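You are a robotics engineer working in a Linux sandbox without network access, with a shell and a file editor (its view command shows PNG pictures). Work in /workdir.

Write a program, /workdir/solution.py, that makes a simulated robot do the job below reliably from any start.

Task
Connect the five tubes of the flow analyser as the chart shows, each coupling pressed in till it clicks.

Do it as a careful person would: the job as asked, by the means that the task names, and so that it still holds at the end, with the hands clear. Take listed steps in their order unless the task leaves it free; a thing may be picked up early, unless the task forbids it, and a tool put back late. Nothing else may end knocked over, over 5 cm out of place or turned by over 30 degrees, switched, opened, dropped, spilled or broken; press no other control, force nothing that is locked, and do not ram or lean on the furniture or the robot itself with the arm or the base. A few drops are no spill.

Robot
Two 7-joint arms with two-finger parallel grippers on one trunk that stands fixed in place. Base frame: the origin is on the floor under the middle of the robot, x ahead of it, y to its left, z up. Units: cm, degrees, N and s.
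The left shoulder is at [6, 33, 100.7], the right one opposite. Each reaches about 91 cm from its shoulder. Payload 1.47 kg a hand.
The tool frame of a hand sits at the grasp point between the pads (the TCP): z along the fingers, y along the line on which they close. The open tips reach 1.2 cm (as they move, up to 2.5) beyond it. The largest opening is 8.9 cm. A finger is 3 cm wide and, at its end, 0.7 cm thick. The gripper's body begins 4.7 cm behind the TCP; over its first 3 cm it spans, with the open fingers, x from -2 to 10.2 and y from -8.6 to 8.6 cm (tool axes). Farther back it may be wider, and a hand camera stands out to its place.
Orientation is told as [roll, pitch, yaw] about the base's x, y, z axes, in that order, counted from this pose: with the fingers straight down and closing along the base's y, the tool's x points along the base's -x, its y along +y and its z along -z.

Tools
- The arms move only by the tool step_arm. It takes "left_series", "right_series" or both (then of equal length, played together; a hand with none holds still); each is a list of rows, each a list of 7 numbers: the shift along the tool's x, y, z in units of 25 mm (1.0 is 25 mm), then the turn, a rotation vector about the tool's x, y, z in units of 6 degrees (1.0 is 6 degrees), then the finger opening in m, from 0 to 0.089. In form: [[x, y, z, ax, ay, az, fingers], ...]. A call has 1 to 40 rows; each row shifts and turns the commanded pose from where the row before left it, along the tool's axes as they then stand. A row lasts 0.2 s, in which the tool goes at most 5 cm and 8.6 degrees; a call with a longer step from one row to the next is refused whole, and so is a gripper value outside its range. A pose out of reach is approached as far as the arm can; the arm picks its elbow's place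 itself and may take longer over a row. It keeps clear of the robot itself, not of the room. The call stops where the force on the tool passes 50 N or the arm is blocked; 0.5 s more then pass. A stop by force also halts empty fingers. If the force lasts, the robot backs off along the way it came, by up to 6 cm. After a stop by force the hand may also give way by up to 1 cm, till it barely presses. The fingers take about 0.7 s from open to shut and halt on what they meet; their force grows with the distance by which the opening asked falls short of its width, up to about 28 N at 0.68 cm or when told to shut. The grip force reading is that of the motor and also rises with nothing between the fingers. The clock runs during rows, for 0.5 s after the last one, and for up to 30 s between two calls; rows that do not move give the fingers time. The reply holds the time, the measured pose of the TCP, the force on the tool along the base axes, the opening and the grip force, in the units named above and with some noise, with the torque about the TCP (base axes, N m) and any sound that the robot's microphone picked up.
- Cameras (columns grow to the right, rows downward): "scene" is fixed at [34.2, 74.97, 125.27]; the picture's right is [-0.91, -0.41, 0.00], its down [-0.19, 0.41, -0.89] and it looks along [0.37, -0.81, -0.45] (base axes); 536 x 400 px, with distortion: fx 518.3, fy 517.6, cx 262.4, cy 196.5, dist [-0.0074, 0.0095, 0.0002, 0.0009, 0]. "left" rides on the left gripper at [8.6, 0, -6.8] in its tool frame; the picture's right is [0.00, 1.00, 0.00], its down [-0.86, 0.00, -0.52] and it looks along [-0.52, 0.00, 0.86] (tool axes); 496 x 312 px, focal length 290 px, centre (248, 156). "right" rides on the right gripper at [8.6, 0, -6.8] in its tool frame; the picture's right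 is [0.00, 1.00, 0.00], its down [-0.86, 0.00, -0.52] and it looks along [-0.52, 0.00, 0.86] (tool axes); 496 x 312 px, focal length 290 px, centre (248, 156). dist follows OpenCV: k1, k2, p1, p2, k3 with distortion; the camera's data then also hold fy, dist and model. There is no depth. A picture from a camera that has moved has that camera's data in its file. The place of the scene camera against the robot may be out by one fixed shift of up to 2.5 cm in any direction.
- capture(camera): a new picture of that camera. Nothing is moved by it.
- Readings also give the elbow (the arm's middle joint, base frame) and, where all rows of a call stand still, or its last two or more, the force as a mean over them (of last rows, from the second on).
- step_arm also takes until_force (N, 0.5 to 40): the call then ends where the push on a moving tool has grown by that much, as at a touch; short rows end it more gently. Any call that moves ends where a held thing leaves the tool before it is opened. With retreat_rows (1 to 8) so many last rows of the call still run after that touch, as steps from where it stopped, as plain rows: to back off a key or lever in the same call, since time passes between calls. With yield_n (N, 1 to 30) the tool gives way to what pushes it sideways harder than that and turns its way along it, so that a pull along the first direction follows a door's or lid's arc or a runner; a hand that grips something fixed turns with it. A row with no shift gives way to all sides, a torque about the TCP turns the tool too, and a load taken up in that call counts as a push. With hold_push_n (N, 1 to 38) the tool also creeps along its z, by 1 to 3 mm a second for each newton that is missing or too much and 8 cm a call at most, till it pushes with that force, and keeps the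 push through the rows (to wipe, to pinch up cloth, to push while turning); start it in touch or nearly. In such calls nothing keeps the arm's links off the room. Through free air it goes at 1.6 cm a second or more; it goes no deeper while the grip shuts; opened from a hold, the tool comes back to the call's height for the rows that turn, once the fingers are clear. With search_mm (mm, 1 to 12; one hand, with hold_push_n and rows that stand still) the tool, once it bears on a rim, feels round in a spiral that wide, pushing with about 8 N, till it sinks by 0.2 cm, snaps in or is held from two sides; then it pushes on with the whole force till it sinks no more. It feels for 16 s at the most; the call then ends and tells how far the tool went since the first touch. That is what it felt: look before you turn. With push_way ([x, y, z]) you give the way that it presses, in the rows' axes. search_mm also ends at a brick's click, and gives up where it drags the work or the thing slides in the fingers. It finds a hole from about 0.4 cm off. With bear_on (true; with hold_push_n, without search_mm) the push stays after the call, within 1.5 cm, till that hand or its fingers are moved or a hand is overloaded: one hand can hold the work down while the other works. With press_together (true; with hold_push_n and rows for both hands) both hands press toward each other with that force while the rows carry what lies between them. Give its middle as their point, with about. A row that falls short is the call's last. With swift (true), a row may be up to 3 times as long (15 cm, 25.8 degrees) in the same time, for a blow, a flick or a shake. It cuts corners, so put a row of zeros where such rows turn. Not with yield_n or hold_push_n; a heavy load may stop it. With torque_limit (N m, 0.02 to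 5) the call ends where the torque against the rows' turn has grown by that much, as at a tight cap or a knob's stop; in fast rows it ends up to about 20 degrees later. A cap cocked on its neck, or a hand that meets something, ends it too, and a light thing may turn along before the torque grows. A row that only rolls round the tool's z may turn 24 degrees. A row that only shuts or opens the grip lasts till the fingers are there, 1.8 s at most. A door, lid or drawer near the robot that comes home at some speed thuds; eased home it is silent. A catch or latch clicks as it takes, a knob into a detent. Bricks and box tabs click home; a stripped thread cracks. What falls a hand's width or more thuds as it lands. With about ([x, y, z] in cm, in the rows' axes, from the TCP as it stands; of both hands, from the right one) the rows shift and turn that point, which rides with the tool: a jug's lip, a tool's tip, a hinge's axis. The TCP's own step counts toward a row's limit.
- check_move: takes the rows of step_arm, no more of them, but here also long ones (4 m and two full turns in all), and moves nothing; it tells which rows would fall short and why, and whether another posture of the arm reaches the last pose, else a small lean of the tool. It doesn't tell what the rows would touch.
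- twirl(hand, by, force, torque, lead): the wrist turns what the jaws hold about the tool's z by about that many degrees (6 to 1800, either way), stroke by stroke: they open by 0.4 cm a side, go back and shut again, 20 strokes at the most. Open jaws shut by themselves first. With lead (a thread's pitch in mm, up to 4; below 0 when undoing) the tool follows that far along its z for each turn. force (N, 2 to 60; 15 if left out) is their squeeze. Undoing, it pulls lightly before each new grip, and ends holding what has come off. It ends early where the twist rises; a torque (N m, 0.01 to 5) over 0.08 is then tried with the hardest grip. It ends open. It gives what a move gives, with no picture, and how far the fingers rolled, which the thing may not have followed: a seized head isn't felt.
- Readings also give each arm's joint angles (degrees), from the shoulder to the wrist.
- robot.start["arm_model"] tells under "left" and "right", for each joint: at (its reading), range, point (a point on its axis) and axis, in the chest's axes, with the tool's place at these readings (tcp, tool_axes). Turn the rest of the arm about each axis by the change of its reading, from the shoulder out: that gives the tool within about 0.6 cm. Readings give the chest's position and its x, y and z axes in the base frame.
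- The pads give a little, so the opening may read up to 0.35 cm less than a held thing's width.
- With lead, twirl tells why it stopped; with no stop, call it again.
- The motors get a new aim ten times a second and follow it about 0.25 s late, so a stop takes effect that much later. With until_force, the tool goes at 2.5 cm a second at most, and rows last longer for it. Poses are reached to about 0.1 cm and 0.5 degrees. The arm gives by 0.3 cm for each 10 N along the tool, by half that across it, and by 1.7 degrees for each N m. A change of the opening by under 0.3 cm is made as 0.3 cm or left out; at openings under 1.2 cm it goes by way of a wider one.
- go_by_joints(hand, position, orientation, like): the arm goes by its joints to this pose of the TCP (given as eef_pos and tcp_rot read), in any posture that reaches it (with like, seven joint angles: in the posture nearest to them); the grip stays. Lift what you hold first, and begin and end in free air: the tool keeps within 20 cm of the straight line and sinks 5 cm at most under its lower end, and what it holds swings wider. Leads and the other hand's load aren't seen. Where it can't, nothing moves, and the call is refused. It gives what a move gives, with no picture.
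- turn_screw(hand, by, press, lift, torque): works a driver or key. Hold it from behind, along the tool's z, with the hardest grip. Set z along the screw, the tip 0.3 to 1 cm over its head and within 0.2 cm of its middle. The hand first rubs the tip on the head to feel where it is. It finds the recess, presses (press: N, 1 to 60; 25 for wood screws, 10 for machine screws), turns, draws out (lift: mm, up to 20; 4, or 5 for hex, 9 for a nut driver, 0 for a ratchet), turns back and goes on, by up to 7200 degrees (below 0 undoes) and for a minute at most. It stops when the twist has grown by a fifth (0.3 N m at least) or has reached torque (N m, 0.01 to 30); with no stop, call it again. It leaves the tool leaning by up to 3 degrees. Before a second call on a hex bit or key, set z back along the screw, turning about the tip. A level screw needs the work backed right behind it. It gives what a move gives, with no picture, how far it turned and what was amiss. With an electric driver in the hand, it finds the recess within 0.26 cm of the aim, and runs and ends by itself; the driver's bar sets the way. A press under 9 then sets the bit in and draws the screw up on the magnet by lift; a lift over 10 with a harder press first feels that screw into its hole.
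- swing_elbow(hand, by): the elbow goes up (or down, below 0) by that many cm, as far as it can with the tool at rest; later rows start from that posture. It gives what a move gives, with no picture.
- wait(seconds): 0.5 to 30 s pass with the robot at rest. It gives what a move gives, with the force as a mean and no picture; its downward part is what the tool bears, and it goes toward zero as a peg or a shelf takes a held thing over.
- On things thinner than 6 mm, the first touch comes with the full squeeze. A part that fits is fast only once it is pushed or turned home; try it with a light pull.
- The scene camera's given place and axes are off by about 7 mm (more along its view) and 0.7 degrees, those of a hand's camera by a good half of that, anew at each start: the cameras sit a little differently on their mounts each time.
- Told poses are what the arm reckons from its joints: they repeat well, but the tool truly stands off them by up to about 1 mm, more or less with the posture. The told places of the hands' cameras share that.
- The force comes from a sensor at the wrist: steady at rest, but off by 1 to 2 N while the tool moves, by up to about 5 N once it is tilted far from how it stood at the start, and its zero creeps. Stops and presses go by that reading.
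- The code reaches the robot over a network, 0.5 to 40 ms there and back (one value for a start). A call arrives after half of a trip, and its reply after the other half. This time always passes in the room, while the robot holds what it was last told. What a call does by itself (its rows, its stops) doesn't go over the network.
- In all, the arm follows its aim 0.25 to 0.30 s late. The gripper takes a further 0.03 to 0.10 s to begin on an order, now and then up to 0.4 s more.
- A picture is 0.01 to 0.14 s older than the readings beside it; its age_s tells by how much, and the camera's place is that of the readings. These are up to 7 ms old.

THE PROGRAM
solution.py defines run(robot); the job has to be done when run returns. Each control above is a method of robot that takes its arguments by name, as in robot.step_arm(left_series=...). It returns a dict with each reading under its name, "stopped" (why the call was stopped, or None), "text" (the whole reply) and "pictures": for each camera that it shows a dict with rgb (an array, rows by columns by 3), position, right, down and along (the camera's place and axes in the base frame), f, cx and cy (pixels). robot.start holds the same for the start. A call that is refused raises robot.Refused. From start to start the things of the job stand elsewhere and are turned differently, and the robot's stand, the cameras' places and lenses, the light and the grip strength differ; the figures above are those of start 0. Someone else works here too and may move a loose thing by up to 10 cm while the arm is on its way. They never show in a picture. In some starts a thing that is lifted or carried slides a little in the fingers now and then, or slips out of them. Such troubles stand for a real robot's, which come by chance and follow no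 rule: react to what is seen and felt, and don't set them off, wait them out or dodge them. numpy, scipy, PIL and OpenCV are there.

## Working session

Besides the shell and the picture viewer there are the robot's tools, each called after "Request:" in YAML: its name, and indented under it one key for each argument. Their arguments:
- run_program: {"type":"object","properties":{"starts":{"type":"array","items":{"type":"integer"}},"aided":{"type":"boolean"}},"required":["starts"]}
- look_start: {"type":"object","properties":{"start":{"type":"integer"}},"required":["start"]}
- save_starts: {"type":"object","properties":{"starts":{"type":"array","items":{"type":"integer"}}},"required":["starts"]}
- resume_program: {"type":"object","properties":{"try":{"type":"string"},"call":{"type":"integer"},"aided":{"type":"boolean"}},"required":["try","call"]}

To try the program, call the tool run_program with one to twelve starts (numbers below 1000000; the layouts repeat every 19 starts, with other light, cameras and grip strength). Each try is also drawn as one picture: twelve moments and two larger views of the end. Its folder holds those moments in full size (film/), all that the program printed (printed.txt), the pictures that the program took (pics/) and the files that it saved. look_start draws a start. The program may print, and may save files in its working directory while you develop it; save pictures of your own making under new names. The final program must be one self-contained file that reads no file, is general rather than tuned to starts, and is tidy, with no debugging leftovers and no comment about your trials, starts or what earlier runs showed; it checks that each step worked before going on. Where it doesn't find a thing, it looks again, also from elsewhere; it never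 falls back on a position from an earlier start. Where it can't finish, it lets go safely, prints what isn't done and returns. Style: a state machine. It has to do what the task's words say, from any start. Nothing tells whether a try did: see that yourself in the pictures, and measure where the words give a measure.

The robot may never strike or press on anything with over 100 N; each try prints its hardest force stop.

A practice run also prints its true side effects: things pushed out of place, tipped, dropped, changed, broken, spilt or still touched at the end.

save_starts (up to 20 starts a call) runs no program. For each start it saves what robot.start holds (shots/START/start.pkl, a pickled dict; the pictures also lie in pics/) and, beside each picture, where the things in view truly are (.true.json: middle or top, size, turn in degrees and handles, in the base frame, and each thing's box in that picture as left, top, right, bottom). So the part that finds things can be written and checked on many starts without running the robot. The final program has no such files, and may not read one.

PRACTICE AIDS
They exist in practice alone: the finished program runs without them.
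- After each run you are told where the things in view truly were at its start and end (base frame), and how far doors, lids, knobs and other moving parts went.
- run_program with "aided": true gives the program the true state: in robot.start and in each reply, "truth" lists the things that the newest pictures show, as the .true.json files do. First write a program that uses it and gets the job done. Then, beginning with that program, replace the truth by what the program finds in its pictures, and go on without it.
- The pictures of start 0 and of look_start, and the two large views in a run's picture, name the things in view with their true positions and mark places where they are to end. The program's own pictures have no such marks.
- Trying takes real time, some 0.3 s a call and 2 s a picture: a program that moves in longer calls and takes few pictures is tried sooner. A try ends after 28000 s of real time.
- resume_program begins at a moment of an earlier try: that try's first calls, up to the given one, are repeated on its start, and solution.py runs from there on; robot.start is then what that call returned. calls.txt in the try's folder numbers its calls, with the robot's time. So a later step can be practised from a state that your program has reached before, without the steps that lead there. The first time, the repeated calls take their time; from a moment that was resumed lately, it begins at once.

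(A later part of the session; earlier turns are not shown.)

```bash
cd /workdir; cat src/60_job.py
```

```text
# ---------------------------------------------------------------- the job

class Job:
    """The state machine. Each state is a method that does one step, checks it, and gives the next state."""

    # Eyes and targets on the analyser's left side, measured from the middle of its ports.
    SURVEY = [((2, 10, 39), (5, 18, -5)), ((14, 20, 34), (9, 22, -5)),
              ((8, 36, 34), (7, 25, -5)), ((-7, 27, 35), (1, 23, -5))]
    CLOSE_LOOK = (2, 4, 27), (0, 3, 0)
    CHART_LOOK = (5, 5, 33), (26, 3, 1)
    STAND_OFF, HOVER, CLEAR_HEIGHT, TETHER = 13.0, 4.0, 10.0, 21.0
    WIDE_GAPE, NARROW_GAPE = 4.2, 2.3
    GUARD, HARD_TAKE, MOST_SETBACKS = 7.0, 15.0, 16

    def __init__(self, robot):
        self.rig = Rig(robot)
        self.random = self.rig.random
        self.analyser = self.chart = self.hold = self.load = None
        self.seated, self.tubes, self.tried_spots = {}, {}, []
        self.views, self.grips, self.rounds = [], [], 0
        self.coupling = self.far_end = None
        self.spare_end = False
        self.setbacks = 0

    def run(self):
        state = self.find_analyser
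        while state:
            try:
                state = state()
            except Setback as setback:
                print(f"Setback: {setback}.")
                self.setbacks += 1
                state = self.recover

    # ---- what is known

    def port(self, number):
        return self.analyser.to_base(PORTS[number])

    def open_ports(self, colour):
        return [number for number in self.chart[colour] if number not in self.seated]

    def port_of(self, colour, hand):
        """The number of that port of this colour which is on the hand's side."""
        return max(self.chart[colour], key=lambda number: SIDE[hand] * PORTS[number, 1])

    def seated_middle(self, number):
        return self.port(number) + (TIP_OFFSET - SEATED_DEPTH) * UP

    def note_seated(self, number, colour):
        self.seated[number] = colour
        self.rig.room.put(f"port {number}", (-0.7, -0.7, -BODY_HALF), (0.7, 0.7, BODY_HALF), self.seated_middle(number))

    def note_open(self, number):
        del self.seated[number], self.rig.room.boxes[f"port {number}"]

    def note_loose_things(self):
        """Tells the rig of the plugged tubes' loops and of the tube that a hand has."""
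        balls = [np.zeros((0, 4))]
        balls += [np.insert(tube.points[::4], 3, 0.5, axis=1) for c, tube in self.tubes.items() if not self.open_ports(c)]
        self.rig.loops = np.vstack(balls)
        if self.hold:
            tool = self.rig.pose(self.hold.hand)
            plugged = [self.seated_middle(n) for n in self.chart[self.hold.colour] if n in self.seated]
            for end in self.hold.ends:
                known = [self.coupling[0]] if self.coupling and end is self.hold.ends[0] else plugged
                bottom, radius = (known[0], 2.5) if known else (self.hold.hanging(tool, end), 4.0)
                balls.append(string_of_balls(self.hold.joint(tool, end), bottom, radius))
        self.rig.loose = np.vstack(balls)

    def look(self, hand, eye, target, scatter=3.0):
        """A view by this hand from a place on its own side of the analyser, or None."""
        eye, target = self.analyser.to_base(np.array([eye, target]) * [1, SIDE[hand], 1])
        self.rig.shut(hand)
        view = self.rig.look_from(hand, eye, target, scatter)
        if view is None:
            self.rig.park(OTHER[hand])
            view = self.rig.look_from(hand, eye, target, 2 * scatter)
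        return view

    # ---- states: looking

    def find_analyser(self):
        rig = self.rig
        rig.room.put("table", (45, -100, 0), (200, 100, 88))
        rig.fingers("left", 0)
        for y in (10, 0, 20, -8, 28):
            view = rig.look_from("left", np.array([63.0, y, 119]), np.array([67.0, y - 10, 78]))
            self.analyser = view and find_analyser(view)
            if self.analyser:
                self.analyser.furnish(rig.room)
                put_chart(rig.room, self.analyser.to_base((23, 0, 7.5)), self.analyser.turn)
                self.views = [view]
                return self.calibrate
        print("Not done: the analyser can't be found, so no tube is connected.")
        return None

    def calibrate(self):
        for hand in HANDS[::-1]:
            self.views += filter(None, [self.look(hand, *self.CLOSE_LOOK), self.look(hand, *self.SURVEY[0])])
        self.analyser.calibrate(self.views)
        self.analyser.furnish(self.rig.room)
        return self.read_chart

    def read_chart(self):
        readings = []
        for attempt in range(8):
            view = self.look(HANDS[attempt % 2], *self.CHART_LOOK, scatter=2.0 + attempt)
            readings += filter(None, [view and read_chart(view)])
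            if len(readings) > 1 and readings[-1][0] == readings[-2][0]:
                self.chart, middle, turn = readings[-1]
                put_chart(self.rig.room, middle, turn)
                return self.survey
        print("Not done: the chart can't be read, so no tube is connected.")
        return None

    def survey(self):
        """Looks over the whole table: traces the tubes, and sees whether the plugged couplings are still in."""
        views = [view for hand in HANDS for place in self.SURVEY if (view := self.look(hand, *place))]
        if self.views:
            self.analyser.calibrate(self.views + views)
            self.analyser.furnish(self.rig.room)
            self.views = []
        for number, colour in list(self.seated.items()):
            if not shows_coupling(views, colour, self.port(number) + 2.2 * UP):
                self.note_open(number)
        if len(self.seated) == len(PORTS):
            return self.finish
        level = self.analyser.middle[2]
        self.tubes = {c: Tube(views, c, self.rig.room, level + TABLE_LEVEL + 0.1, level + 13) for c in COLOURS}
        self.note_loose_things()
        return self.unplug if any(len(self.open_ports(colour)) == 1 for colour in COLOURS) else self.pinch

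    # ---- states: picking a tube up

    def burden(self, tube):
        """A cost for doing this tube now: high if others are in its way, low if it is in theirs."""
        cost = 0.0
        for other in self.tubes.values():
            if other is not tube and self.open_ports(other.colour):
                cost += min(12, np.interp(tube.rises_over(other), [-0.3, 0.3], [8, 1]).sum())
                cost += 12 * any(other.passes(self.port(number)) for number in self.chart[tube.colour])
        u, v, w = self.analyser.to_local(tube.points).T
        return cost - 6 * min(1, np.mean((u > -3) & (np.abs(v) < 21)) * 4)

    def pinch_options(self, tube):
        """The pinches on this tube that an arm can make: cost, hand, posture at the stand-off, pinch."""
        rig = self.rig
        clutter = np.vstack([other.balls() for other in self.tubes.values() if other is not tube])
        found = pinches(tube, clutter, rig.room, rig.arms.values())[:500]
        if not found:
            return []
        poses = tuple(np.array(part) for part in zip(*(pinch.pose for pinch in found)))
        costs = np.array([p.cost + 3 * sum(norm(p.point - spot) < 1.5 for spot in self.tried_spots) for p in found])
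        options = []
        for hand in HANDS:
            arm = rig.arms[hand]
            q, index = arm.postures(*poses)
            if not len(q):
                continue
            back, made = arm.follow(q, backed(pick(poses, index), self.STAND_OFF), 2)
            gap = np.minimum(rig.link_gap(hand, q), rig.room_gaps(hand, back[:, -1], Pinch.OPENING).min(axis=1))
            cost = costs[index] + 4 * np.maximum(arm.strain(q), arm.strain(back[:, -1])) + np.maximum(0, 4 - gap)
            best = [i for i in np.argsort(cost) if made[i] and gap[i] > 2 and Arm.plain(back[i, -1])][:4]
            options += [(cost[i], hand, back[i, -1], found[index[i]]) for i in best]
        return options

    def pinch(self):
        """Takes the next tube between the finger tips of one hand."""
        rig, options = self.rig, []
        tubes = [(self.burden(t), t) for c, t in self.tubes.items() if self.open_ports(c) and len(t.points) > 10]
        for burden, tube in sorted(tubes, key=lambda pair: pair[0]):
            if not options or burden + 1 < min(option[0] for option in options):
                options += [(burden + cost, *rest) for cost, *rest in self.pinch_options(tube)]
        for _, hand, posture, pinch in sorted(options, key=lambda option: option[0])[:6]:
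            rig.park(OTHER[hand])
            rig.fingers(hand, Pinch.OPENING)
            if rig.travel(hand, posture):
                break
        else:
            raise Setback("no loose tube is seen where a hand can take it")
        self.tried_spots.append(pinch.point)
        try:
            self.close_on(hand, pinch)
        except Setback:
            rig.fingers(hand, Pinch.OPENING)
            rig.withdraw(hand, 8)
            raise
        near = min(pinch.from_end, TUBE_LENGTH - 5)
        ends = [(pinch.near_side * X, near), (-pinch.near_side * X, TUBE_LENGTH - near)]
        self.hold = Hold(hand, pinch.tube.colour, pinch.in_tool, sorted(ends, key=lambda end: end[1]))
        self.far_end, self.spare_end = pinch.tube.farthest(pinch.index), True
        return self.lift

    def close_on(self, hand, pinch):
        rig, colour = self.rig, pinch.tube.colour
        if not rig.glide({hand: backed(pinch.pose, 6)}):
            raise Setback(f"the {hand} hand doesn't get over the {colour} tube")
        offset = pinch.offset(rig.look(hand))
        if offset is None:
            raise Setback(f"the {colour} tube is no longer where it was seen")
        pose = pinch.pose[0] + offset, pinch.pose[1]
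        if not rig.glide({hand: backed(pose, 1.0)}, step=0.6, until_force=4):
            raise Setback(f"the {hand} hand met something over the {colour} tube")
        if not rig.glide({hand: backed(pose, -0.35 * pinch.shallow)}, step=0.15, until_force=2.5):
            rig.glide({hand: backed(rig.pose(hand), 0.05)})
        rig.fingers(hand, 0)
        if not 0.15 < rig.width(hand) < 0.5:
            raise Setback(f"the {hand} hand closed on nothing, or on more than the {colour} tube")

    def unplug(self):
        """Takes a tube that has only one end plugged by that end, and draws it out to begin anew."""
        rig = self.rig
        number, colour = next((n, c) for n, c in self.seated.items() if self.open_ports(c))
        hand, middle = "left" if PORTS[number, 1] > 0 else "right", self.seated_middle(number)
        rig.park(OTHER[hand])
        views = []
        for _ in range(3):
            views += filter(None, [rig.look_round(hand, middle, 20, views)])
        (_, frame), _ = oriented(views, colour, (middle, frame_from(-UP, X)))
        slants, turns = self.random.uniform(-0.45, 1.0, 120), np.pi * self.random.integers(2, size=120)
        grips = grip_pose(upright(self.port(number), -SEATED_DEPTH, np.full(120, bearing(frame[:, 0]))), slants, turns)
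        self.note_open(number)
        q, index = rig.arms[hand].postures(*grips)
        back, made = rig.arms[hand].follow(q, backed(pick(grips, index), self.STAND_OFF), 2)
        cost = np.where(made & Arm.plain(back[:, -1]), self.seat_cost(hand, q) + np.abs(slants[index] - 0.4), np.inf)
        self.note_seated(number, colour)
        rig.fingers(hand, self.NARROW_GAPE + 0.4)
        choice = next((index[i] for i in np.argsort(cost)[:5] if cost[i] < np.inf and rig.travel(hand, back[i, -1])), None)
        if choice is None:
            raise Setback(f"the {hand} hand has no way to the coupling in port {number + 1}")
        pos, frame = pick(grips, choice)
        rig.glide({hand: backed((pos, frame), 6)}, until_force=self.GUARD)
        if rig.glide({hand: (pos + self.analyser.offset(rig.look(hand)), frame)}, step=0.6, until_force=4):
            rig.fingers(hand, 0)
        if not 1.3 < rig.width(hand) < 1.65:
            rig.fingers(hand, self.NARROW_GAPE + 0.4)
            rig.withdraw(hand, 10)
            raise Setback(f"the {hand} hand doesn't get hold of the coupling in port {number + 1}")
        pos, frame = rig.pose(hand)
        self.hold = Load(hand, colour, (pos, frame), (middle, frame @ about(Y, -slants[choice]) @ about(UP, turns[choice]))).hold()
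        self.note_open(number)
        rig.glide({hand: (pos + 2.5 * UP, frame)}, step=0.3, until_force=30)
        self.far_end, self.spare_end = middle, False
        return self.lift

    # ---- states: letting a tube hang

    def holding_poses(self, hold, places, most_tilt=1.0):
        """Poses of the holding hand, rolled and leaning at random, that hold the tube at these places; and their rolls."""
        count, arm, (_, frame) = len(places), self.rig.arms[hold.hand], self.rig.pose(hold.hand)
        tilt = self.random.uniform(0, most_tilt, (count, 1))
        fingers = np.sin(tilt) * heading(bearing(places - arm.shoulder) + self.random.normal(0, 0.5, count)) - np.cos(tilt) * UP
        rolls = arm.roll_sense * (self.random.uniform(arm.low[6], arm.high[6], count) - self.rig.joints(hold.hand)[0, 6])
        frames = tipping(frame[:, 2], fingers) @ frame @ about(UP, rolls)
        return (places - apply(frames, hold.point), frames), rolls

    def exchange_places(self, hold, count):
        """Places, drawn at random, from which the tube may hang between the arms."""
        height = 0.85 * hold.longest + self.CLEAR_HEIGHT
        return self.analyser.to_base(self.random.uniform((-11, -22, height - 6), (5, 22, height + 10), (count, 3)))

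    def exposure(self, hold, tools, first=None):
        """A cost for holding the tube at these poses: low if its ends hang over the table, clear of the plugged tubes,
        and near the port of the free hand. first tells where the first end's coupling hangs, if that is known.
        """
        places = [hold.hanging(tools, end) for end in hold.ends]
        u, v, w = np.moveaxis(self.analyser.to_local(np.array(places if first is None else [first, *places[1:]])), -1, 0)
        aim = 0.6 * PORTS[self.port_of(hold.colour, OTHER[hold.hand]), 1]
        cost = 0.05 * np.abs(u + 3) + 0.4 * np.maximum(0, np.abs(u + 3) - 4) + 0.5 * np.maximum(0, self.CLEAR_HEIGHT - w)
        return cost.sum(axis=0) + 0.06 * np.abs(v[0] - aim)

    def check_hold(self):
        if self.rig.width(self.hold.hand) < (1.2 if self.hold.load else 0.12):
            raise Setback(f"the {self.hold.colour} tube slipped out of the {self.hold.hand} hand")

    def move_hold(self, goal, roll):
        hand = self.hold.hand
        arrived = self.rig.glide({hand: goal}, {hand: roll}, until_force=self.GUARD)
        self.check_hold()
        if not arrived:
            raise Setback(f"the {self.hold.colour} tube, or the arm that holds it, was held back")

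    def lift(self):
        """Peels the tube off what it lies on."""
        rig, hold = self.rig, self.hold
        self.move_hold(backed(rig.pose(hold.hand), 4), 0.0)
        peak = 0.5 * (hold.place(rig.pose(hold.hand)) + self.far_end)
< truncated lines 291-408 >
...np.zeros(tube.shape[1]))), rig.loops_gap(balls))]
                                         for k in range(4) for balls in [rig.balls(hand, way[:, k], self.WIDE_GAPE)]], axis=0)
        cost += np.maximum(0, 4 - room) + np.maximum(0, 4 - apart) + 2 * np.maximum(0, 1.5 - untouched)
        if hold.load:
            hover = grip_pose(upright(self.port(self.port_of(hold.colour, hand)), self.HOVER, ways), slants, turns)
            forth, over = arm.follow(q, hover, 6, arm.rolls_to(q, hover[1]))
            cost += np.where(over, 0.4 * np.abs(forth[:, -1] - q).max(axis=1), 4)
        cost[~(out & Arm.plain(way[:, -1]) & (room > 1.6) & (apart > 1.2))] = np.inf
        return cost, index, way[:, -1], slants, turns

    def presentation(self, seatings):
        """The best move of the holding hand that lets the other take the coupling: cost, goal, roll, coupling's pose."""
        rig, hold, hand, count = self.rig, self.hold, OTHER[self.hold.hand], 20000
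        tool, seatings, length = rig.pose(hold.hand), self.random.choice(seatings, count), hold.ends[0][1]
        poses, rolls = self.holding_poses(hold, self.exchange_places(hold, count), np.interp(length, [8, 16], [1.4, 1.15]))
        hung = hold.swung(self.coupling, tool, poses)
        costs = self.exposure(hold, poses, hung[0]) + 0.2 * np.abs(rolls) + 0.04 * norm(poses[0] - tool[0])
        costs += np.interp(length, [8, 16], [0.2, 0.8]) * norm(turn_between(self.coupling[1], hung[1]))
        grips = grip_pose(hung, seatings[:, 0], seatings[:, 1])
        rough = costs + seatings[:, 3] + rig.arms[hold.hand].awkwardness(*poses) + rig.arms[hand].awkwardness(*backed(grips, 6))
        rough += np.interp(norm(backed(poses, 20)[0] - backed(grips, 20)[0]), [15, 27], [12, 0])
        fit = np.argsort(rough)[:600]
        way, cost = rig.glides(hold.hand, pick(poses, fit), rolls[fit], count=10, alone=False)
        best = np.argsort(cost + rough[fit])[:300]
        fit, way, cost = fit[best], way[best], cost[best] + costs[fit[best]]
        taking, index, *_ = self.takes(pick(hung, fit), way[:, -1], seatings[fit])
        total = taking + cost[index]
        choice = fit[index[total.argmin()]]
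        return total.min(), pick(poses, choice), rolls[choice], pick(hung, choice)

    def present(self):
        """Leaves the coupling as it hangs if the free hand can take it well, and else turns and moves it."""
        rig, hold, count = self.rig, self.hold, 150
        self.check_hold()
        self.rounds += 1
        seatings = self.seatings()
        copies = np.tile(self.coupling[0], (count, 1)), np.tile(self.coupling[1], (count, 1, 1))
        cost, _, postures, slants, turns = self.takes(copies, rig.joints(hold.hand, count), self.random.choice(seatings, count))
        stay = cost.min() + self.exposure(hold, rig.pose(hold.hand), self.coupling[0])
        self.grips = [(postures[i], slants[i], turns[i]) for i in np.argsort(cost)[:5] if cost[i] < np.inf]
        if stay < 4 + 2.5 * self.rounds and self.rounds < 7:
            return self.take
        move, goal, roll, coupling = self.presentation(seatings) if self.rounds < 6 else (np.inf,) * 4
        if self.spare_end and (min(stay, move) > self.HARD_TAKE or self.rounds > 3):
            return self.change_ends
        if stay < move + 2 and self.rounds < 7:
            return self.take
        if move == np.inf:
            raise Setback(f"the {hold.colour} coupling can't be brought where it can be taken")
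        self.make_way(goal, roll)
        self.move_hold(goal, roll)
        self.coupling = coupling
        return self.inspect

    def make_way(self, goal, roll):
        """Parks the free hand if it is near the way that the holding hand or its tube will go."""
        rig, hold = self.rig, self.hold
        way, _ = rig.arms[hold.hand].follow(rig.joints(hold.hand), goal, 10, roll)
        other, tube = rig.balls(OTHER[hold.hand]), hold.strands(rig.arms[hold.hand].forward(way[0]))
        gaps = gap_between(rig.balls(hold.hand, way[0]), other), gap_between((tube, np.full(tube.shape[1], 3.0)), other)
        if np.min(gaps) < 4:
            rig.park(OTHER[hold.hand])
        if rig.glides(hold.hand, pick(goal, None), roll, count=10)[1][0] == np.inf:
            raise Setback(f"the {hold.hand} hand has no room to turn the {hold.colour} tube")

    def take(self):
        """The free hand takes the hanging coupling by its top end."""
        rig, hold, hand = self.rig, self.hold, OTHER[self.hold.hand]
        self.note_loose_things()
        rig.fingers(hand, self.WIDE_GAPE)
        grip = next((grip for posture, *grip in self.grips if rig.travel(hand, posture)), None)
        if grip is None:
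            self.rounds += 1
            return self.inspect
        planned = self.coupling
        if not rig.glide({hand: backed(grip_pose(planned, *grip), self.STAND_OFF)}):
            return self.try_again
        for distance in (5.0, 0.0):
            self.views.append(rig.look(hand))
            coupling, shares = fit_body(self.views, hold.colour, self.coupling, [0.7, 0.7, 0.7, 0.2, 0.2])
            self.coupling, _ = oriented(self.views, hold.colour, coupling)
            if shares[-1] < 0.4 or norm(turn_between(planned[1], self.coupling[1])) > 0.6:
                return self.try_again
            if not rig.glide({hand: backed(grip_pose(self.coupling, *grip), distance)}, step=1.0, until_force=5):
                return self.try_again
        rig.fingers(hand, 0)
        load = Load(hand, hold.colour, rig.pose(hand), self.coupling)
        if not 1.3 < rig.width(hand) < 1.65 or load.measure(rig.look(hand), self.random, np.inf) > 0.5:
            return self.try_again
        self.load, self.coupling, self.rounds = load, None, 0
        return self.carry if hold.load else self.hand_over

    def try_again(self):
        hand = OTHER[self.hold.hand]
        self.rig.let_go(hand, self.WIDE_GAPE)
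        self.rounds += 1
        return self.inspect

    def escort(self, way, anchor, tether):
        """A move of the holding hand that keeps it near the anchor while the other arm goes this way: cost, goal, roll."""
        rig, hold, count = self.rig, self.hold, 900
        rise = self.random.uniform(-0.1, 1.3, (count, 1))
        ways = np.cos(rise) * heading(self.random.uniform(-np.pi, np.pi, count)) + np.sin(rise) * UP
        places = anchor + ways * tether * self.random.uniform(0.7, 1.0, (count, 1))
        poses, rolls = self.holding_poses(hold, places)
        mine, cost = rig.glides(hold.hand, poses, rolls, len(way), alone=False)
        others = [rig.balls(self.load.hand, q[None], self.NARROW_GAPE) for q in way]
        apart = np.min([gap_between(rig.balls(hold.hand, q), other) for q, other in zip(mine.swapaxes(0, 1), others)], axis=0)
        tube = np.linspace(anchor, places, 12, axis=1)[:, 3:]
        cost += 1.5 * np.maximum(0, 5 - apart) + np.maximum(0, 2 - gap_between((tube, np.zeros(9)), others[-1]))
        cost += 0.6 * np.abs(rolls) + 0.3 * np.maximum(0, -8 - self.analyser.to_local(places)[:, 0])
        cost[apart < 1.2] = np.inf
        return cost.min(), pick(poses, cost.argmin()), rolls[cost.argmin()]

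    def move_both(self, goals, rolls):
        arrived = self.rig.glide(goals, rolls, until_force=self.GUARD + 2)
        self.check_load()
        if not arrived:
            raise Setback(f"the {self.load.colour} coupling was held back on its way")

    def check_load(self):
        if self.rig.width(self.load.hand) < 1.2:
            raise Setback(f"the {self.load.colour} coupling slipped out of the {self.load.hand} hand")

    def hand_over(self):
        """The pinching hand lets go, so that the tube hangs from the coupling that was taken; a low one is raised first."""
        rig, old, new = self.rig, self.hold, self.load.hold()
        tether = norm(old.place(rig.pose(old.hand)) - new.place(rig.pose(new.hand))) - 3
        if tether > 9 and (plan := self.dangling(new, alone=False)):
            way, goal, roll = plan
            cost, aside, twist = self.escort(way, new.place(goal), tether)
            if cost < np.inf:
                self.move_both({new.hand: goal, old.hand: aside}, {new.hand: roll, old.hand: twist})
        self.hold, self.load, self.spare_end = new, None, False
        rig.let_go(old.hand, 2.5)
        self.note_loose_things()
        rig.park(old.hand)
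        return self.dangle

    # ---- states: plugging

    def carry(self):
        """Brings the coupling upright over its port, while the other hand, if it has the other end, keeps near."""
        rig, load, hand = self.rig, self.load, self.load.hand
        number, ways = self.port_of(load.colour, hand), np.linspace(-np.pi, np.pi, 48, endpoint=False)
        above, seats = (load.tool(upright(self.port(number), height, ways)) for height in (self.HOVER, -SEATED_DEPTH))
        twists = rig.arms[hand].rolls_to(rig.joints(hand), above[1])
        way, cost = rig.glides(hand, above, twists, count=10, alone=not self.hold)
        down, made = rig.arms[hand].follow(way[:, -1], seats, 1)
        cost = np.where(made, cost + self.seat_cost(hand, down[:, 0]) + self.spigot_cost(ways) + 0.3 * np.abs(twists), np.inf)
        plans = []
        for i in np.argsort(cost)[:7:3] if self.hold else [cost.argmin()]:
            goals, rolls, total = {hand: pick(above, i)}, {hand: twists[i]}, cost[i]
            if self.hold and total < np.inf:
                extra, *move = self.escort(np.vstack([way[i], down[i]]), self.seated_middle(number), self.TETHER)
                (goals[self.hold.hand], rolls[self.hold.hand]), total = move, total + extra
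            plans.append((total, goals, rolls))
        total, goals, rolls = min(plans, key=lambda plan: plan[0])
        if total == np.inf:
            return self.ease
        self.move_both(goals, rolls)
        return self.plug

    def ease(self):
        """Brings the hand with the coupling to an easier posture near by, from which it may find a way to its port."""
        rig, hand, own = self.rig, self.load.hand, self.load.hold()
        self.rounds += 1
        other = self.hold.place(rig.pose(self.hold.hand)) if self.hold else self.port(self.port_of(own.colour, OTHER[hand]))
        places = own.place(rig.pose(hand)) + self.random.normal(0, 4, (500, 3))
        poses, rolls = self.holding_poses(own, places, 0.7)
        way, cost = rig.glides(hand, poses, rolls, count=10)
        cost = np.where(norm(places - other) < self.TETHER, cost + 0.3 * np.abs(way[:, -1, 6]), np.inf)
        if self.rounds > 3 or cost.min() == np.inf:
            raise Setback(f"the {hand} hand has no way to port {self.port_of(own.colour, hand) + 1}")
        self.move_both({hand: pick(poses, cost.argmin())}, {hand: rolls[cost.argmin()]})
        return self.carry

    def plug(self):
        """Sets the pin on the port, feels it in, and presses till it clicks."""
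        rig, load, hand = self.rig, self.load, self.load.hand
        number = self.port_of(load.colour, hand)
        for attempt in range(4):
            view = rig.look(hand)
            load.measure(view, self.random, 0.1 if attempt else 0.3)
            port = self.port(number) + self.analyser.offset(view)
            way = bearing(load.coupling(view.tool)[1][None, :, 0])
            near, seat = (pick(load.tool(upright(port, height, way)), 0) for height in (0.9, -SEATED_DEPTH))
            if rig.glide({hand: near}, step=0.6, until_force=5):
                rig.glide({hand: seat}, step=0.3, until_force=3)
                clicked = rig.heard("snap")
                for feeling in ({"search_mm": 6 + 2 * attempt}, {}):
                    rig.still_rows(hand, 6, hold_push_n=37, push_way=(-UP @ rig.pose(hand)[1]).tolist(), **feeling)
                    if clicked or rig.heard("snap"):
                        self.note_seated(number, load.colour)
                        return self.leave
                    if rig.pose(hand)[0][2] > seat[0][2] + 0.8:
                        break
            self.check_load()
            pos, frame = rig.pose(hand)
            rig.glide({hand: (pos + 3 * UP, frame)}, step=0.3, until_force=self.GUARD)
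        raise Setback(f"the {load.colour} coupling doesn't click into port {number + 1}")

    def leave(self):
        """Lets the plugged coupling go; and makes room for the other hand, if that has one still."""
        rig, hand = self.rig, self.load.hand
        self.load = None
        rig.fingers(hand, self.NARROW_GAPE)
        rig.glide({hand: backed(rig.pose(hand), 4)}, step=0.8, until_force=self.GUARD)
        rig.let_go(hand, self.NARROW_GAPE)
        if not self.hold:
            return self.survey
        self.check_hold()
        self.note_loose_things()
        rig.park(hand)
        self.load, self.hold, self.rounds = self.hold.load, None, 0
        return self.carry

    # ---- states: ending, well or badly

    def lay_down(self, hold):
        """Lays the tube along the table on the hand's own side; or lowers it where it is, if it is held back."""
        rig, hand, count = self.rig, hold.hand, 600
        free = len(self.open_ports(hold.colour)) == 2
        for lowering in (False, True):
            u, v, w = self.analyser.to_local(hold.place(rig.pose(hand)))
            if free:
                ideal = (0, 36 * SIDE[hand], -3) if lowering else (14, 34 * SIDE[hand], max(w, 15) - 4)
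            else:
                ideal = max(u, -5), v, -3 if lowering else w
            shifts = self.random.normal(0, 1, (count, 3)) * self.random.uniform(0, 9, (count, 1))
            poses, rolls = self.holding_poses(hold, self.analyser.to_base(ideal + shifts))
            cost = rig.glides(hand, poses, rolls)[1] + 0.6 * norm(shifts) + np.abs(rolls)
            best = cost.argmin()
            free &= cost[best] < np.inf and rig.glide({hand: pick(poses, best)}, {hand: rolls[best]}, until_force=self.GUARD)

    def recover(self):
        """Puts down whatever is held, and takes stock afresh."""
        rig, holds = self.rig, [hold for hold in (self.load and self.load.hold(), self.hold) if hold]
        self.load = self.hold = self.coupling = None
        self.views = []
        last = next((hold for hold in holds[::-1] if rig.width(hold.hand) > 0.12), None)
        for hold in sorted(holds, key=lambda hold: hold is last):
            if hold is last:
                self.lay_down(hold)
            rig.let_go(hold.hand, 3.5)
        if self.setbacks > self.MOST_SETBACKS + 2:
            return None
        return self.finish if self.setbacks > self.MOST_SETBACKS else self.survey if self.chart else self.find_analyser

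    def finish(self):
        undone = [c for c in COLOURS if not self.chart or self.open_ports(c)]
        print(f"Not done: tubes not fully connected: {', '.join(undone)}." if undone else "All five tubes are connected.")
        for hand in HANDS:
            self.rig.park(hand)
        return None


def run(robot):
    Job(robot).run()
```

```bash
cd /workdir; sed -n 285,412p src/60_job.py
```

```text
    def lift(self):
        """Peels the tube off what it lies on."""
        rig, hold = self.rig, self.hold
        self.move_hold(backed(rig.pose(hold.hand), 4), 0.0)
        peak = 0.5 * (hold.place(rig.pose(hold.hand)) + self.far_end)
        peak[2] = self.analyser.middle[2] + 0.85 * hold.longest + self.CLEAR_HEIGHT
        shifts = self.random.normal(0, 1, (600, 3)) * self.random.uniform(0, 12, (600, 1)) * [1, 1, 0.5]
        poses, rolls = self.holding_poses(hold, peak + shifts)
        _, cost = rig.glides(hold.hand, poses, rolls, count=10)
        cost += 0.3 * norm(shifts) + 0.6 * np.maximum(0, -shifts[:, 2]) + np.abs(rolls)
        cost += 0.5 * np.maximum(0, -7 - self.analyser.to_local(peak + shifts)[:, 0])
        if cost.min() == np.inf:
            raise Setback(f"the {hold.hand} hand can't lift the {hold.colour} tube")
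        self.move_hold(pick(poses, cost.argmin()), rolls[cost.argmin()])
        return self.dangle

    def dangling(self, hold, alone=True):
        """A move that lets the tube hang well between the arms: its postures, its goal and its roll. None if there is none."""
        poses, rolls = self.holding_poses(hold, self.exchange_places(hold, 4000), 1.15)
        rough = self.exposure(hold, poses) + 0.3 * np.abs(rolls) + poses[1][:, 2, 2]
        rough += 0.8 * apply(poses[1], hold.ends[0][0])[:, 2] * bool(hold.load)
        best = np.argsort(rough + self.rig.arms[hold.hand].awkwardness(*poses))[:500]
        way, cost = self.rig.glides(hold.hand, pick(poses, best), rolls[best], count=10, alone=alone)
        cost += rough[best] + 0.4 * np.abs(way[:, -1, 6])
        choice = best[cost.argmin()]
        return (way[cost.argmin()], pick(poses, choice), rolls[choice]) if cost.min() < np.inf else None

    def dangle(self):
        """Brings the tube, hanging, to where both hands can work on it."""
        plan = self.dangling(self.hold)
        if plan is None:
            raise Setback(f"the {self.hold.hand} hand can't bring the {self.hold.colour} tube over the analyser")
        self.move_hold(*plan[1:])
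        self.coupling, self.rounds = None, 0
        return self.inspect

    # ---- states: taking a hanging coupling

    def inspect(self):
        """Both hands look at the hanging coupling that is to be taken next."""
        rig, hold, hand = self.rig, self.hold, OTHER[self.hold.hand]
        self.note_loose_things()
        rig.shut(hand)
        tool, fresh = rig.pose(hold.hand), self.coupling is None
        guess = target = hold.hanging(tool, hold.ends[0]) if fresh else self.coupling[0]
        self.views = []
        for attempt, rise in enumerate((0, 0, 7, 7, -7, -7)):
            self.views += filter(None, [rig.look_round(hand, target, 25 if fresh else 21, self.views)])
            if attempt == 0:
                continue
            if attempt == 1:
                self.views.insert(0, rig.look(hold.hand))
            found = find_couplings(self.views, hold.colour, guess - 10, guess + [10, 10, 12])
            found = [f for f in found if norm(f[0][0] - hold.place(tool)) > 2]
            if found:
                coupling, sureness, witnesses = min(found, key=lambda f: norm(f[0][0] - guess) - 3 * f[2])
                if attempt > 2 or sureness > 1 and witnesses > 1 + fresh:
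                    self.coupling = coupling
                    hold.ends.sort(key=lambda end: norm(hold.hanging(tool, end) - coupling[0]) * fresh)
                    return self.present
            target = coupling[0] if found else guess + rise * UP
        self.check_hold()
        if self.spare_end:
            return self.change_ends
        raise Setback(f"no {hold.colour} coupling is seen hanging from the {hold.hand} hand")

    def change_ends(self):
        """Turns to the other end of a pinched tube."""
        self.hold.ends.reverse()
        self.coupling, self.rounds, self.spare_end = None, 0, False
        return self.inspect

    def seat_cost(self, hand, q):
        """A cost for each posture in which the hand seats a coupling and lets it go; infinite without room for that."""
        gap, link_gap = self.rig.room_gaps(hand, q, self.NARROW_GAPE).min(axis=1), self.rig.link_gap(hand, q)
        cost = 4 * self.rig.arms[hand].strain(q) + 4 * np.maximum(0, 0.5 - gap) + np.maximum(0, 4 - link_gap)
        return np.where((gap > 0.1) & (link_gap > 1.5), cost, np.inf)

    @staticmethod
    def spigot_cost(ways):
        """A cost for seating a coupling with its spigot heading these ways: high if the tube leaves along the row."""
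        return 2 * np.sin(ways) ** 2 + 0.3 * (1 - np.cos(ways))

    def seatings(self):
        """The grips with which the free hand can serve its port: slants, turns, ways of the spigot, and costs."""
        hand, count = OTHER[self.hold.hand], 24
        number = self.port_of(self.hold.colour, hand)
        slants, ways = np.meshgrid(np.linspace(-0.45, 1.05, 16), np.arange(count) * 2 * np.pi / count, indexing="ij")
        q, index = self.rig.arms[hand].postures(*grip_pose(upright(self.port(number), -SEATED_DEPTH, ways.ravel()), slants.ravel(), 0.0))
        cost = np.full(ways.size, np.inf)
        if len(q):
            np.minimum.at(cost, index, self.seat_cost(hand, q))
        cost = cost.reshape(ways.shape) + (slants - 0.45) ** 2
        turns, cost = np.repeat([0, np.pi], len(cost)), np.vstack([cost, np.roll(cost, count // 2, axis=1)]) + self.spigot_cost(ways[0])
        fit = np.flatnonzero(cost.min(axis=1) < cost.min() + 5)
        if not len(fit):
            raise Setback(f"the {hand} hand has no room at port {number + 1}")
        return np.column_stack([np.tile(slants[:, 0], 2), turns, ways[0, cost.argmin(axis=1)], cost.min(axis=1)])[fit]

    def takes(self, couplings, holder, seatings):
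        """For each hanging coupling, posture of the holding arm and seating, ways for the free hand to take it.

        Gives their costs, and for each the index of its coupling, the posture that it begins in, the slant and the turn.
        """
        rig, hold, hand = self.rig, self.hold, OTHER[self.hold.hand]
        arm, (slants, turns, ways, cost) = rig.arms[hand], seatings.T
        skews = np.clip(self.random.normal(0, 0.12, len(turns)), -0.25, 0.25)
        grips = grip_pose(couplings, slants, turns + skews)
        q, index = arm.postures(*grips)
        if not len(q):
            return np.array([np.inf]), [0], q, slants, turns
        cost = (cost + 2 * np.abs(skews) + 0.4 * arm.awkwardness(*grips))[index]
        slants, turns, ways, couplings = slants[index], (turns + skews)[index], ways[index], pick(couplings, index)
        back, out = arm.follow(q, backed(pick(grips, index), self.STAND_OFF), 2)
        way = np.concatenate([q[:, None], back, arm.plainer(back[:, -1])[:, None]], axis=1)
        cost += 4 * arm.strain(way).max(axis=1) + np.abs(way[:, -1] - way[:, -2]).max(axis=1)

        tools = pick(rig.arms[hold.hand].forward(holder), index)
        spigots = couplings[0] + 2.5 * couplings[1][:, :, 0]
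        tube = np.concatenate([np.linspace(spigots, hold.joint(tools, hold.ends[0]), 10, axis=1), hold.strands(tools)[:, 10:]], axis=1)
        centres, radii = rig.balls(hold.hand, holder)
        room, apart, untouched = np.min([[rig.room.gaps(*balls).min(axis=1), gap_between(balls, (centres[index], radii)),
                                          np.minimum(gap_between(balls, (tube, np.zeros(tube.shape[1]))), rig.loops_gap(balls))]
                                         for k in range(4) for balls in [rig.balls(hand, way[:, k], self.WIDE_GAPE)]], axis=0)
        cost += np.maximum(0, 4 - room) + np.maximum(0, 4 - apart) + 2 * np.maximum(0, 1.5 - untouched)
        if hold.load:
            hover = grip_pose(upright(self.port(self.port_of(hold.colour, hand)), self.HOVER, ways), slants, turns)
```

```bash
cd /workdir; cat src/40_view.py src/50_tubes.py
```

```text
# ---------------------------------------------------------------- pictures

HUES = {"red": (-20, 12), "orange": (12, 34), "yellow": (34, 70), "green": (100, 175), "blue": (219, 255)}


class Camera:
    """What has been learnt of a hand's camera: its colour cast, and how it sits on its mount (shift, turn)."""

    def __init__(self, hand):
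        self.hand, self.gains, self.mount = hand, None, np.zeros(6)

    def balanced(self, rgb):
        rgb = rgb.astype(np.float32)
        if self.gains is None:
            grey = rgb[(rgb.min(axis=2) > 40) & (rgb.max(axis=2) < 245)]
            self.gains = 120 / np.median(grey) / np.median(grey / grey.mean(axis=1, keepdims=True), axis=0)
        return (rgb * self.gains / 255).astype(np.float32)


class View:
    """One picture of a hand's camera, with its place and its colours sorted."""

    def __init__(self, picture, camera, tool, opening):
        self.camera, self.tool, self.opening = camera, tool, opening
        self.told_eye = np.array(picture["position"], float)
        axes = np.column_stack([picture["right"], picture["down"], picture["along"]])
        self.told_axes = Rotation.from_matrix(axes).as_matrix()
        self.focal, self.centre = picture["f"], np.array([picture["cx"], picture["cy"]]) - 0.5
        self.rgb = camera.balanced(picture["rgb"])
        self.grey = self.rgb.mean(axis=2)
        self.size = np.array(self.grey.shape[::-1])
        self.hue, self.saturation, self.chroma = self.tints(0.6)
        vivid = (self.saturation > 0.22) & (self.chroma > 0.075)
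        vivid &= self.chroma > 0.45 * cv2.dilate(self.chroma, np.ones((3, 3)))
        self.masks = {c: vivid & (self.hue >= low) & (self.hue < high) for c, (low, high) in HUES.items()}
        red, yellow = (cv2.dilate(cv2.erode(self.masks[c].astype(np.uint8), np.ones((2, 2))), np.ones((7, 7)))
                       for c in ("red", "yellow"))
        self.masks["orange"] &= red & yellow == 0
        self.vivid = np.any(list(self.masks.values()), axis=0)
        self.cache = {}
        self.settle()
        self.fingers = self.finger_mask().astype(np.float32)

    def tints(self, blur):
        """Maps of hue (in degrees, from -60), saturation and chroma."""
        hue, saturation, value = cv2.split(cv2.cvtColor(cv2.GaussianBlur(self.rgb, (0, 0), blur), cv2.COLOR_RGB2HSV))
        return (hue + 60) % 360 - 60, saturation, saturation * value

    def settle(self):
        """Takes over the camera's present calibration."""
        self.eye = self.told_eye + self.told_axes @ self.camera.mount[:3]
        self.axes = self.told_axes @ rotation(self.camera.mount[3:])

    def project(self, points):
        local = (points - self.eye) @ self.axes
        depth = np.maximum(local[..., 2], 1e-3)
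        return local[..., :2] / depth[..., None] * self.focal + self.centre, depth

    def rays(self, pixels):
        flat = (np.asarray(pixels, float) - self.centre) / self.focal
        return np.concatenate([flat, np.ones_like(flat[..., :1])], axis=-1) @ self.axes.T

    def on_level(self, pixels, level):
        rays = self.rays(pixels)
        return self.eye + rays * ((level - self.eye[2]) / np.minimum(rays[..., 2], -1e-3))[..., None]

    def shows(self, pixels):
        return ((pixels > 1) & (pixels < self.size - 2)).all(axis=-1)

    @staticmethod
    def sample(image, pixels):
        flat = pixels.reshape(-1, 2)
        return ndimage.map_coordinates(image, flat.T[::-1], order=1, mode="nearest").reshape(pixels.shape[:-1])

    def ridges(self, colour):
        """Maps of the depth inside this colour's mask, of nearness to its middle line, and of where it could hide."""
        if colour not in self.cache:
            mask = self.masks[colour].astype(np.uint8)
            inside = cv2.distanceTransform(mask, cv2.DIST_L2, 5)
            smooth = cv2.GaussianBlur(inside, (0, 0), 1.1)
            middle = smooth / np.maximum(cv2.dilate(smooth, np.ones((5, 5))), 0.3)
            covered = cv2.dilate((self.vivid & (mask == 0)).astype(np.uint8), np.ones((3, 3)))
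            self.cache[colour] = cv2.dilate(inside, np.ones((3, 3))), middle, np.maximum(covered, self.fingers)
        return self.cache[colour]

    def edges(self, colour):
        """A map of how far each pixel lies outside the things of this colour, below 0 inside them, even in deep shade."""
        if ("edges", colour) not in self.cache:
            (hue, saturation, chroma), (low, high) = self.tints(1.2), HUES[colour]
            shaded = (hue >= low - 6) & (hue < high + 6) & (saturation > 0.36) & (chroma > 0.022) & (chroma < 0.12)
            shaded &= chroma > 0.4 * cv2.dilate(chroma, np.ones((5, 5)))
            mask = self.masks[colour] | shaded
            peak = cv2.dilate(self.chroma * mask, np.ones((5, 5)))
            fringe = (peak > 0) & (self.chroma > 0.5 * peak) & (self.hue >= low - 6) & (self.hue < high + 6) & ~self.vivid
            mask = (mask | fringe).astype(np.uint8)
            inside, outside = (cv2.distanceTransform(m, cv2.DIST_L2, 5) for m in (mask, 1 - mask))
            self.cache["edges", colour] = cv2.GaussianBlur(np.minimum(outside, 99) - inside + mask - 0.5, (0, 0), 0.7)
        return self.cache["edges", colour]

    def blind(self, colour):
        """A map of where a thing of this colour could hide: behind a gripper, or behind a thing of another colour."""
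        if ("blind", colour) not in self.cache:
            dark = cv2.morphologyEx(((self.grey < 0.2) & (self.saturation < 0.3)).astype(np.uint8), cv2.MORPH_OPEN, np.ones((7, 7)))
            others = cv2.dilate(dark | self.vivid & ~self.masks[colour], np.ones((3, 3))) * (self.edges(colour) > -1)
            self.cache["blind", colour] = np.maximum(others, self.fingers)
        return self.cache["blind", colour]

    def tint(self, colour):
        """A map of the saturation of whatever has about this colour."""
        low, high = HUES[colour]
        return self.saturation * (self.hue > low - 10) * (self.hue < high + 10) * np.minimum(1, self.chroma / 0.025)

    def finger_mask(self, margin=0.35):
        """The pixels that the hand's own fingers hide."""
        mask, pad = np.zeros(self.grey.shape, np.uint8), self.opening / 2
        knuckle = 5.2 + 0.45 * self.opening
        parts = [((FINGER_TIP, pad + 0.65), (1.3, pad + 0.65)), ((1.4, pad + 1.4), (-1.5, pad + 1.6)),
                 ((-1.2, pad + 2.2), (-4.0, knuckle))]
        for side, part in itertools.product((-1, 1), parts):
            corners = [(x * (1.5 + margin), side * y, z + margin)
                       for z, outer in part for x in (-1, 1) for y in (pad - margin, outer + margin)]
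            pixels, _ = self.project(self.tool[0] + np.array(corners) @ self.tool[1].T)
            cv2.fillConvexPoly(mask, cv2.convexHull(np.clip(pixels, -2000, 2000).astype(np.int32)), 1)
        return (mask > 0) & (cv2.dilate((self.grey < 0.27).astype(np.uint8), np.ones((5, 5))) > 0)


# ---------------------------------------------------------------- tubes

def votes(view, colour, points, room):
    """For each point: up to 1 if the view shows the colour's middle line there, -1 if it shows none, 0 if it can't."""
    _, middle, covered = view.ridges(colour)
    pixels, _ = view.project(points)
    shown = view.shows(pixels)
    vote = np.zeros(shown.shape)
    vote[shown] = 2 * view.sample(middle, pixels[shown]) - 1
    against = vote < 0
    excused = view.sample(covered, pixels[against]) > 0.3
    for name in ("case", "left rail", "right rail", "pump", "heater and cell"):
        excused |= room.hides(name, view.eye, points[against])
    vote[against] *= np.where(excused, 0.05, 1)
    return vote


def triangulate(views, colour, room, low, high):
    """Points between two corners at which the views agree on this colour, how thick it is there, and how sure."""
    found = [np.zeros((0, 5))]
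    for view in views:
        pixels = np.argwhere(view.masks[colour] & (view.ridges(colour)[1] > 0.88))[:, ::-1]
        rays = unit(view.rays(pixels)) + 1e-9
        walls = np.array([low - view.eye, high - view.eye])[:, None] / rays
        near, far = np.maximum(5, walls.min(axis=0).max(axis=1)), walls.max(axis=0).min(axis=1)
        inside = np.flatnonzero(far > near + 1)
        keep = inside[np.unique(np.round(rays * far[:, None] / 0.25)[inside], axis=0, return_index=True)[1]]
        if not len(keep):
            continue
        steps = np.arange(0, (far - near)[keep].max(), 0.15)
        points = view.eye + rays[keep, None] * np.maximum(far[keep, None] - steps, near[keep, None])[..., None]
        score = -3.0 * (room.distances(points, ["case", "left rail", "right rail"]).min(-1) < -0.1)
        for other in views:
            if norm(other.eye - view.eye) > 3:
                score += votes(other, colour, points, room)
        best = np.arange(len(keep)), (score - 0.015 * steps).argmax(axis=1)
        points, score = points[best][score[best] > 0.5], score[best][score[best] > 0.5]
        radii = []
        for other in views:
            at, depth = other.project(points)
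            radius = (other.sample(other.ridges(colour)[0], at) - 0.5) * depth / other.focal
            radii.append(np.where(other.shows(at) & (radius > 0), radius, 0))
        found.append(np.column_stack([points, np.sort(radii, axis=0)[-2], score]))
    found = np.vstack(found)
    found = found[room.distances(found[:, :3], ["chart"])[:, 0] > 0.9]
    return found[:, :3], found[:, 3], found[:, 4]


def groups(points, link):
    """A label for each point, the same for points that steps no longer than link join."""
    return connected_components(sparse.csr_matrix(norm(points[:, None] - points) < link), directed=False)[1]


class Tube:
    """One tube as some views show it: points along it, points of its couplings, and how they hang together."""

    def __init__(self, views, colour, room, low, high):
        self.colour = colour
        points, radii, score = triangulate(views, colour, room, low, high)
        sure = score > min(1.2, 0.7 * (len(views) - 1) - 0.1)
        points, thick = points[sure], radii[sure] > 0.5
        self.bodies = [body for body in self.clusters(self.thinned(points[thick]), 0.8) if len(body) >= 4][:2]
        self.body_points = np.vstack([np.zeros((0, 3)), *self.bodies])
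        points = self.thinned(points)
        if self.bodies and len(points):
            points = points[cKDTree(self.body_points).query(points)[0] > 0.95]
        self.points = np.vstack([np.zeros((0, 3)), *(part for part in self.clusters(points, 0.8) if len(part) >= 4)])
        self.apart = norm(self.points[:, None] - self.points)
        self.along = self.apart
        if len(self.points):
            bridges = minimum_spanning_tree(self.apart).toarray()
            self.along = dijkstra(np.maximum(bridges * (bridges < 6), self.apart * (self.apart < 0.75)), directed=False)

    @staticmethod
    def thinned(points):
        """The points that aren't strays, each drawn to the middle of its neighbours, about 0.3 cm apart."""
        near = norm(points[:, None] - points) < 0.5
        count = near.sum(axis=1)
        points = ((near @ points) / np.maximum(count, 1)[:, None])[count >= 3]
        return points[np.unique(np.round(points / 0.3), axis=0, return_index=True)[1]]

    @staticmethod
    def clusters(points, link):
        if not len(points):
            return []
        labels = groups(points, link)
        return sorted((points[labels == k] for k in set(labels)), key=len, reverse=True)

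    def root(self, body):
        """The index of the point at which the tube leaves this coupling."""
        near = self.apart < 1.3
        lopsided = norm(near @ self.points / near.sum(axis=1)[:, None] - self.points)
        return np.argmin(np.abs(norm(self.points - body.mean(axis=0)) - SPIGOT_REACH) - 3 * lopsided)

    def tangent(self, index):
        """The tube's direction at this point, and how far it strays from a straight line there."""
        near = self.points[self.apart[index] < 1.4]
        if len(near) < 6:
            return UP, np.inf
        _, spread, axes = np.linalg.svd(near - near.mean(axis=0), full_matrices=False)
        return axes[0], norm(spread[1:]) / np.sqrt(len(near))

    def balls(self):
        return np.vstack([np.insert(self.points, 3, TUBE_RADIUS, axis=1), np.insert(self.body_points, 3, 0.6, axis=1)])

    def farthest(self, index):
        """The point that lies farthest along the tube from this one."""
        return self.points[np.argmax(np.where(np.isfinite(self.along[index]), self.along[index], self.apart[index]))]

    def passes(self, port):
        """Whether the tube lies on this port or close by it."""
        return (segment_distance(self.balls()[:, :3], port, port + 3 * UP) < 1.6).any()

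    def rises_over(self, other):
        """For each place where this tube crosses the other one or nearly touches it, how much higher it lies there."""
        mine = self.balls()[:, :3]
        offset = mine[:, None] - other.balls()[:, :3]
        weights = np.maximum(0, 1.2 - norm(offset[..., :2])) ** 2
        near = np.flatnonzero(weights.any(axis=1))
        labels = groups(mine[near], 1.2) if len(near) else []
        places = [near[labels == k] for k in set(labels)]
        return [np.average(offset[at, :, 2], weights=weights[at]) for at in places if weights[at].sum() > 0.3]


class Pinch:
    """A way to take a tube between the finger tips."""

    OPENING = 1.7

    def __init__(self, tube, index, point, pose, cost, from_end, toward_end):
        self.tube, self.index, self.point, self.pose, self.cost, self.from_end = tube, index, point, pose, cost, from_end
        self.in_tool = (point - pose[0]) @ pose[1]
        self.near_side = 1.0 if toward_end @ pose[1][:, 0] > 0 else -1.0

    @property
    def shallow(self):
        """Whether the finger tips only just reach past the tube, so that they have to feel for the ground."""
        return self.in_tool[2] > FINGER_TIP - 0.5

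    def offset(self, view):
        """How far to the side of its known place the view shows the tube, or None if it doesn't show it there."""
        shifts = np.linspace(-1.2, 1.2, 49)
        near = self.tube.points[self.tube.apart[self.index] < 2]
        pixels, _ = view.project(near + shifts[:, None, None] * self.pose[1][:, 1])
        score = view.sample(view.ridges(self.tube.colour)[1], pixels).mean(axis=1) - 0.1 * np.abs(shifts)
        return shifts[score.argmax()] * self.pose[1][:, 1] if score.max() > 0.4 else None


def pinch_frames(tangent):
    """Tool frames whose fingers close across this tangent, and a cost for each."""
    side, yaw, pitch, roll = np.array([
        turns for turns in itertools.product((1, -1), (0, -0.4, 0.4, -0.8, 0.8), (0, -0.25, 0.25, -0.55, 0.55, -0.85, 0.85),
                                             (0, -0.16, 0.16, -0.45, 0.45)) if abs(turns[1]) < 0.5 or abs(turns[2]) > 0.5]).T
    slope = np.arctan2(tangent[2], norm(tangent[:2]))
    costs = 6 * yaw ** 2 + 1.5 * np.abs(roll) + 0.8 * np.abs(pitch) + 1.5 * (pitch + side * slope) ** 2
    upright = frame_from(-UP, heading(bearing(tangent) + yaw) * side[:, None])
    return upright @ about(X, roll) @ about(Y, pitch), costs


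def pinches(tube, clutter, room, arms):
    """The pinches on this tube that the hand has room for, the best first: near an end, and with nothing else in them.

    clutter holds the points and radii of all other loose things.
    """
    roots = [tube.root(body) for body in tube.bodies]
    from_end = tube.along[roots].min(axis=0) + 0.3 if roots else np.full(len(tube.points), 12.0)
    balls = hand_balls(Pinch.OPENING)
    found, taken = [], []
    for index in np.argsort(np.abs(from_end - 5.5)):
        tangent, stray = tube.tangent(index)
        if from_end[index] < 1.7 or stray > 0.3 or abs(tangent[2]) > 0.85 or (tube.apart[index, taken] < 0.9).any():
            continue
        taken.append(index)
        point = tube.points[index].copy()
        above_ground = room.distances(point, GROUNDS).min()
        flat = above_ground < 0.45 and room.distances(point - 0.5 * UP, GROUNDS).min() < 0
        if flat:
            point[2] += TUBE_RADIUS - above_ground
        frames, cost = pinch_frames(tangent)
        awkward = np.min([arm.awkwardness(point - FINGER_TIP * frames[:, :, 2], frames) for arm in arms], axis=0)
        frames, cost, awkward = frames[awkward < 12], cost[awkward < 12], awkward[awkward < 12]
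        depths = np.array([0.9, 0.7, 0.55, 0.4, 0.28, 0.17])
        lowest = -np.sign(np.round(frames[:, 2, 0], 2))[:, None] * frames[:, :, 0] * (above_ground < 1)
        pos = point - 1.1 * lowest[:, None] + (depths[:, None] - FINGER_TIP) * frames[:, None, :, 2]
        gaps = room.gaps(place_balls(balls, pos, frames[:, None]), balls[:, 3])
        fits = (gaps > [-0.12 if name == "table" or flat and name in GROUNDS else 0.3 for name in room.boxes]).all(axis=2)
        deepest = fits.argmax(axis=1)
        pos, gaps = pos[np.arange(len(pos)), deepest], gaps[np.arange(len(pos)), deepest]

        own = np.vstack([np.insert(tube.points[tube.along[index] > 2.6], 3, TUBE_RADIUS, axis=1),
                         np.insert(tube.body_points, 3, BODY_RADIUS, axis=1), clutter])
        own = own[norm(own[:, :3] - point) < 9]
        local = np.einsum("fpi,fij->fpj", own[:, :3] - pos[:, None], frames)
        outer = Pinch.OPENING / 2 + np.interp(local[..., 2], [-2, 1.3, 1.4], [2.4, 1.3, 0.65])
        outside = np.max([np.abs(local[..., 0]) - 1.5, np.abs(local[..., 1]) - outer, local[..., 2] - FINGER_TIP], axis=0)
        crowding = (outside - own[:, 3]).min(axis=1, initial=1.0)

        cost += 8 * np.maximum(0, 0.5 - crowding) + 4 * stray + np.interp(depths[deepest], [0.17, 0.28, 0.9], [2, 0.7, 0])
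        cost += 2 * np.maximum(0, 1 - np.delete(gaps, list(room.boxes).index("table"), axis=1).min(axis=1))
        cost += np.interp(from_end[index], [2, 4, 5, 7, 10, 15, 30], [4, 2.5, 0, 0, 1.5, 3, 2]) + 0.2 * awkward
        behind = tube.points[np.argmin(np.where(tube.apart[index] < 1.5, from_end, np.inf))] - tube.points[index]
        found += [Pinch(tube, index, point, (pos[k], frames[k]), cost[k], from_end[index], behind)
                  for k in np.flatnonzero(fits.any(axis=1) & (crowding > -0.5))]
    return sorted(found, key=lambda pinch: pinch.cost)
```

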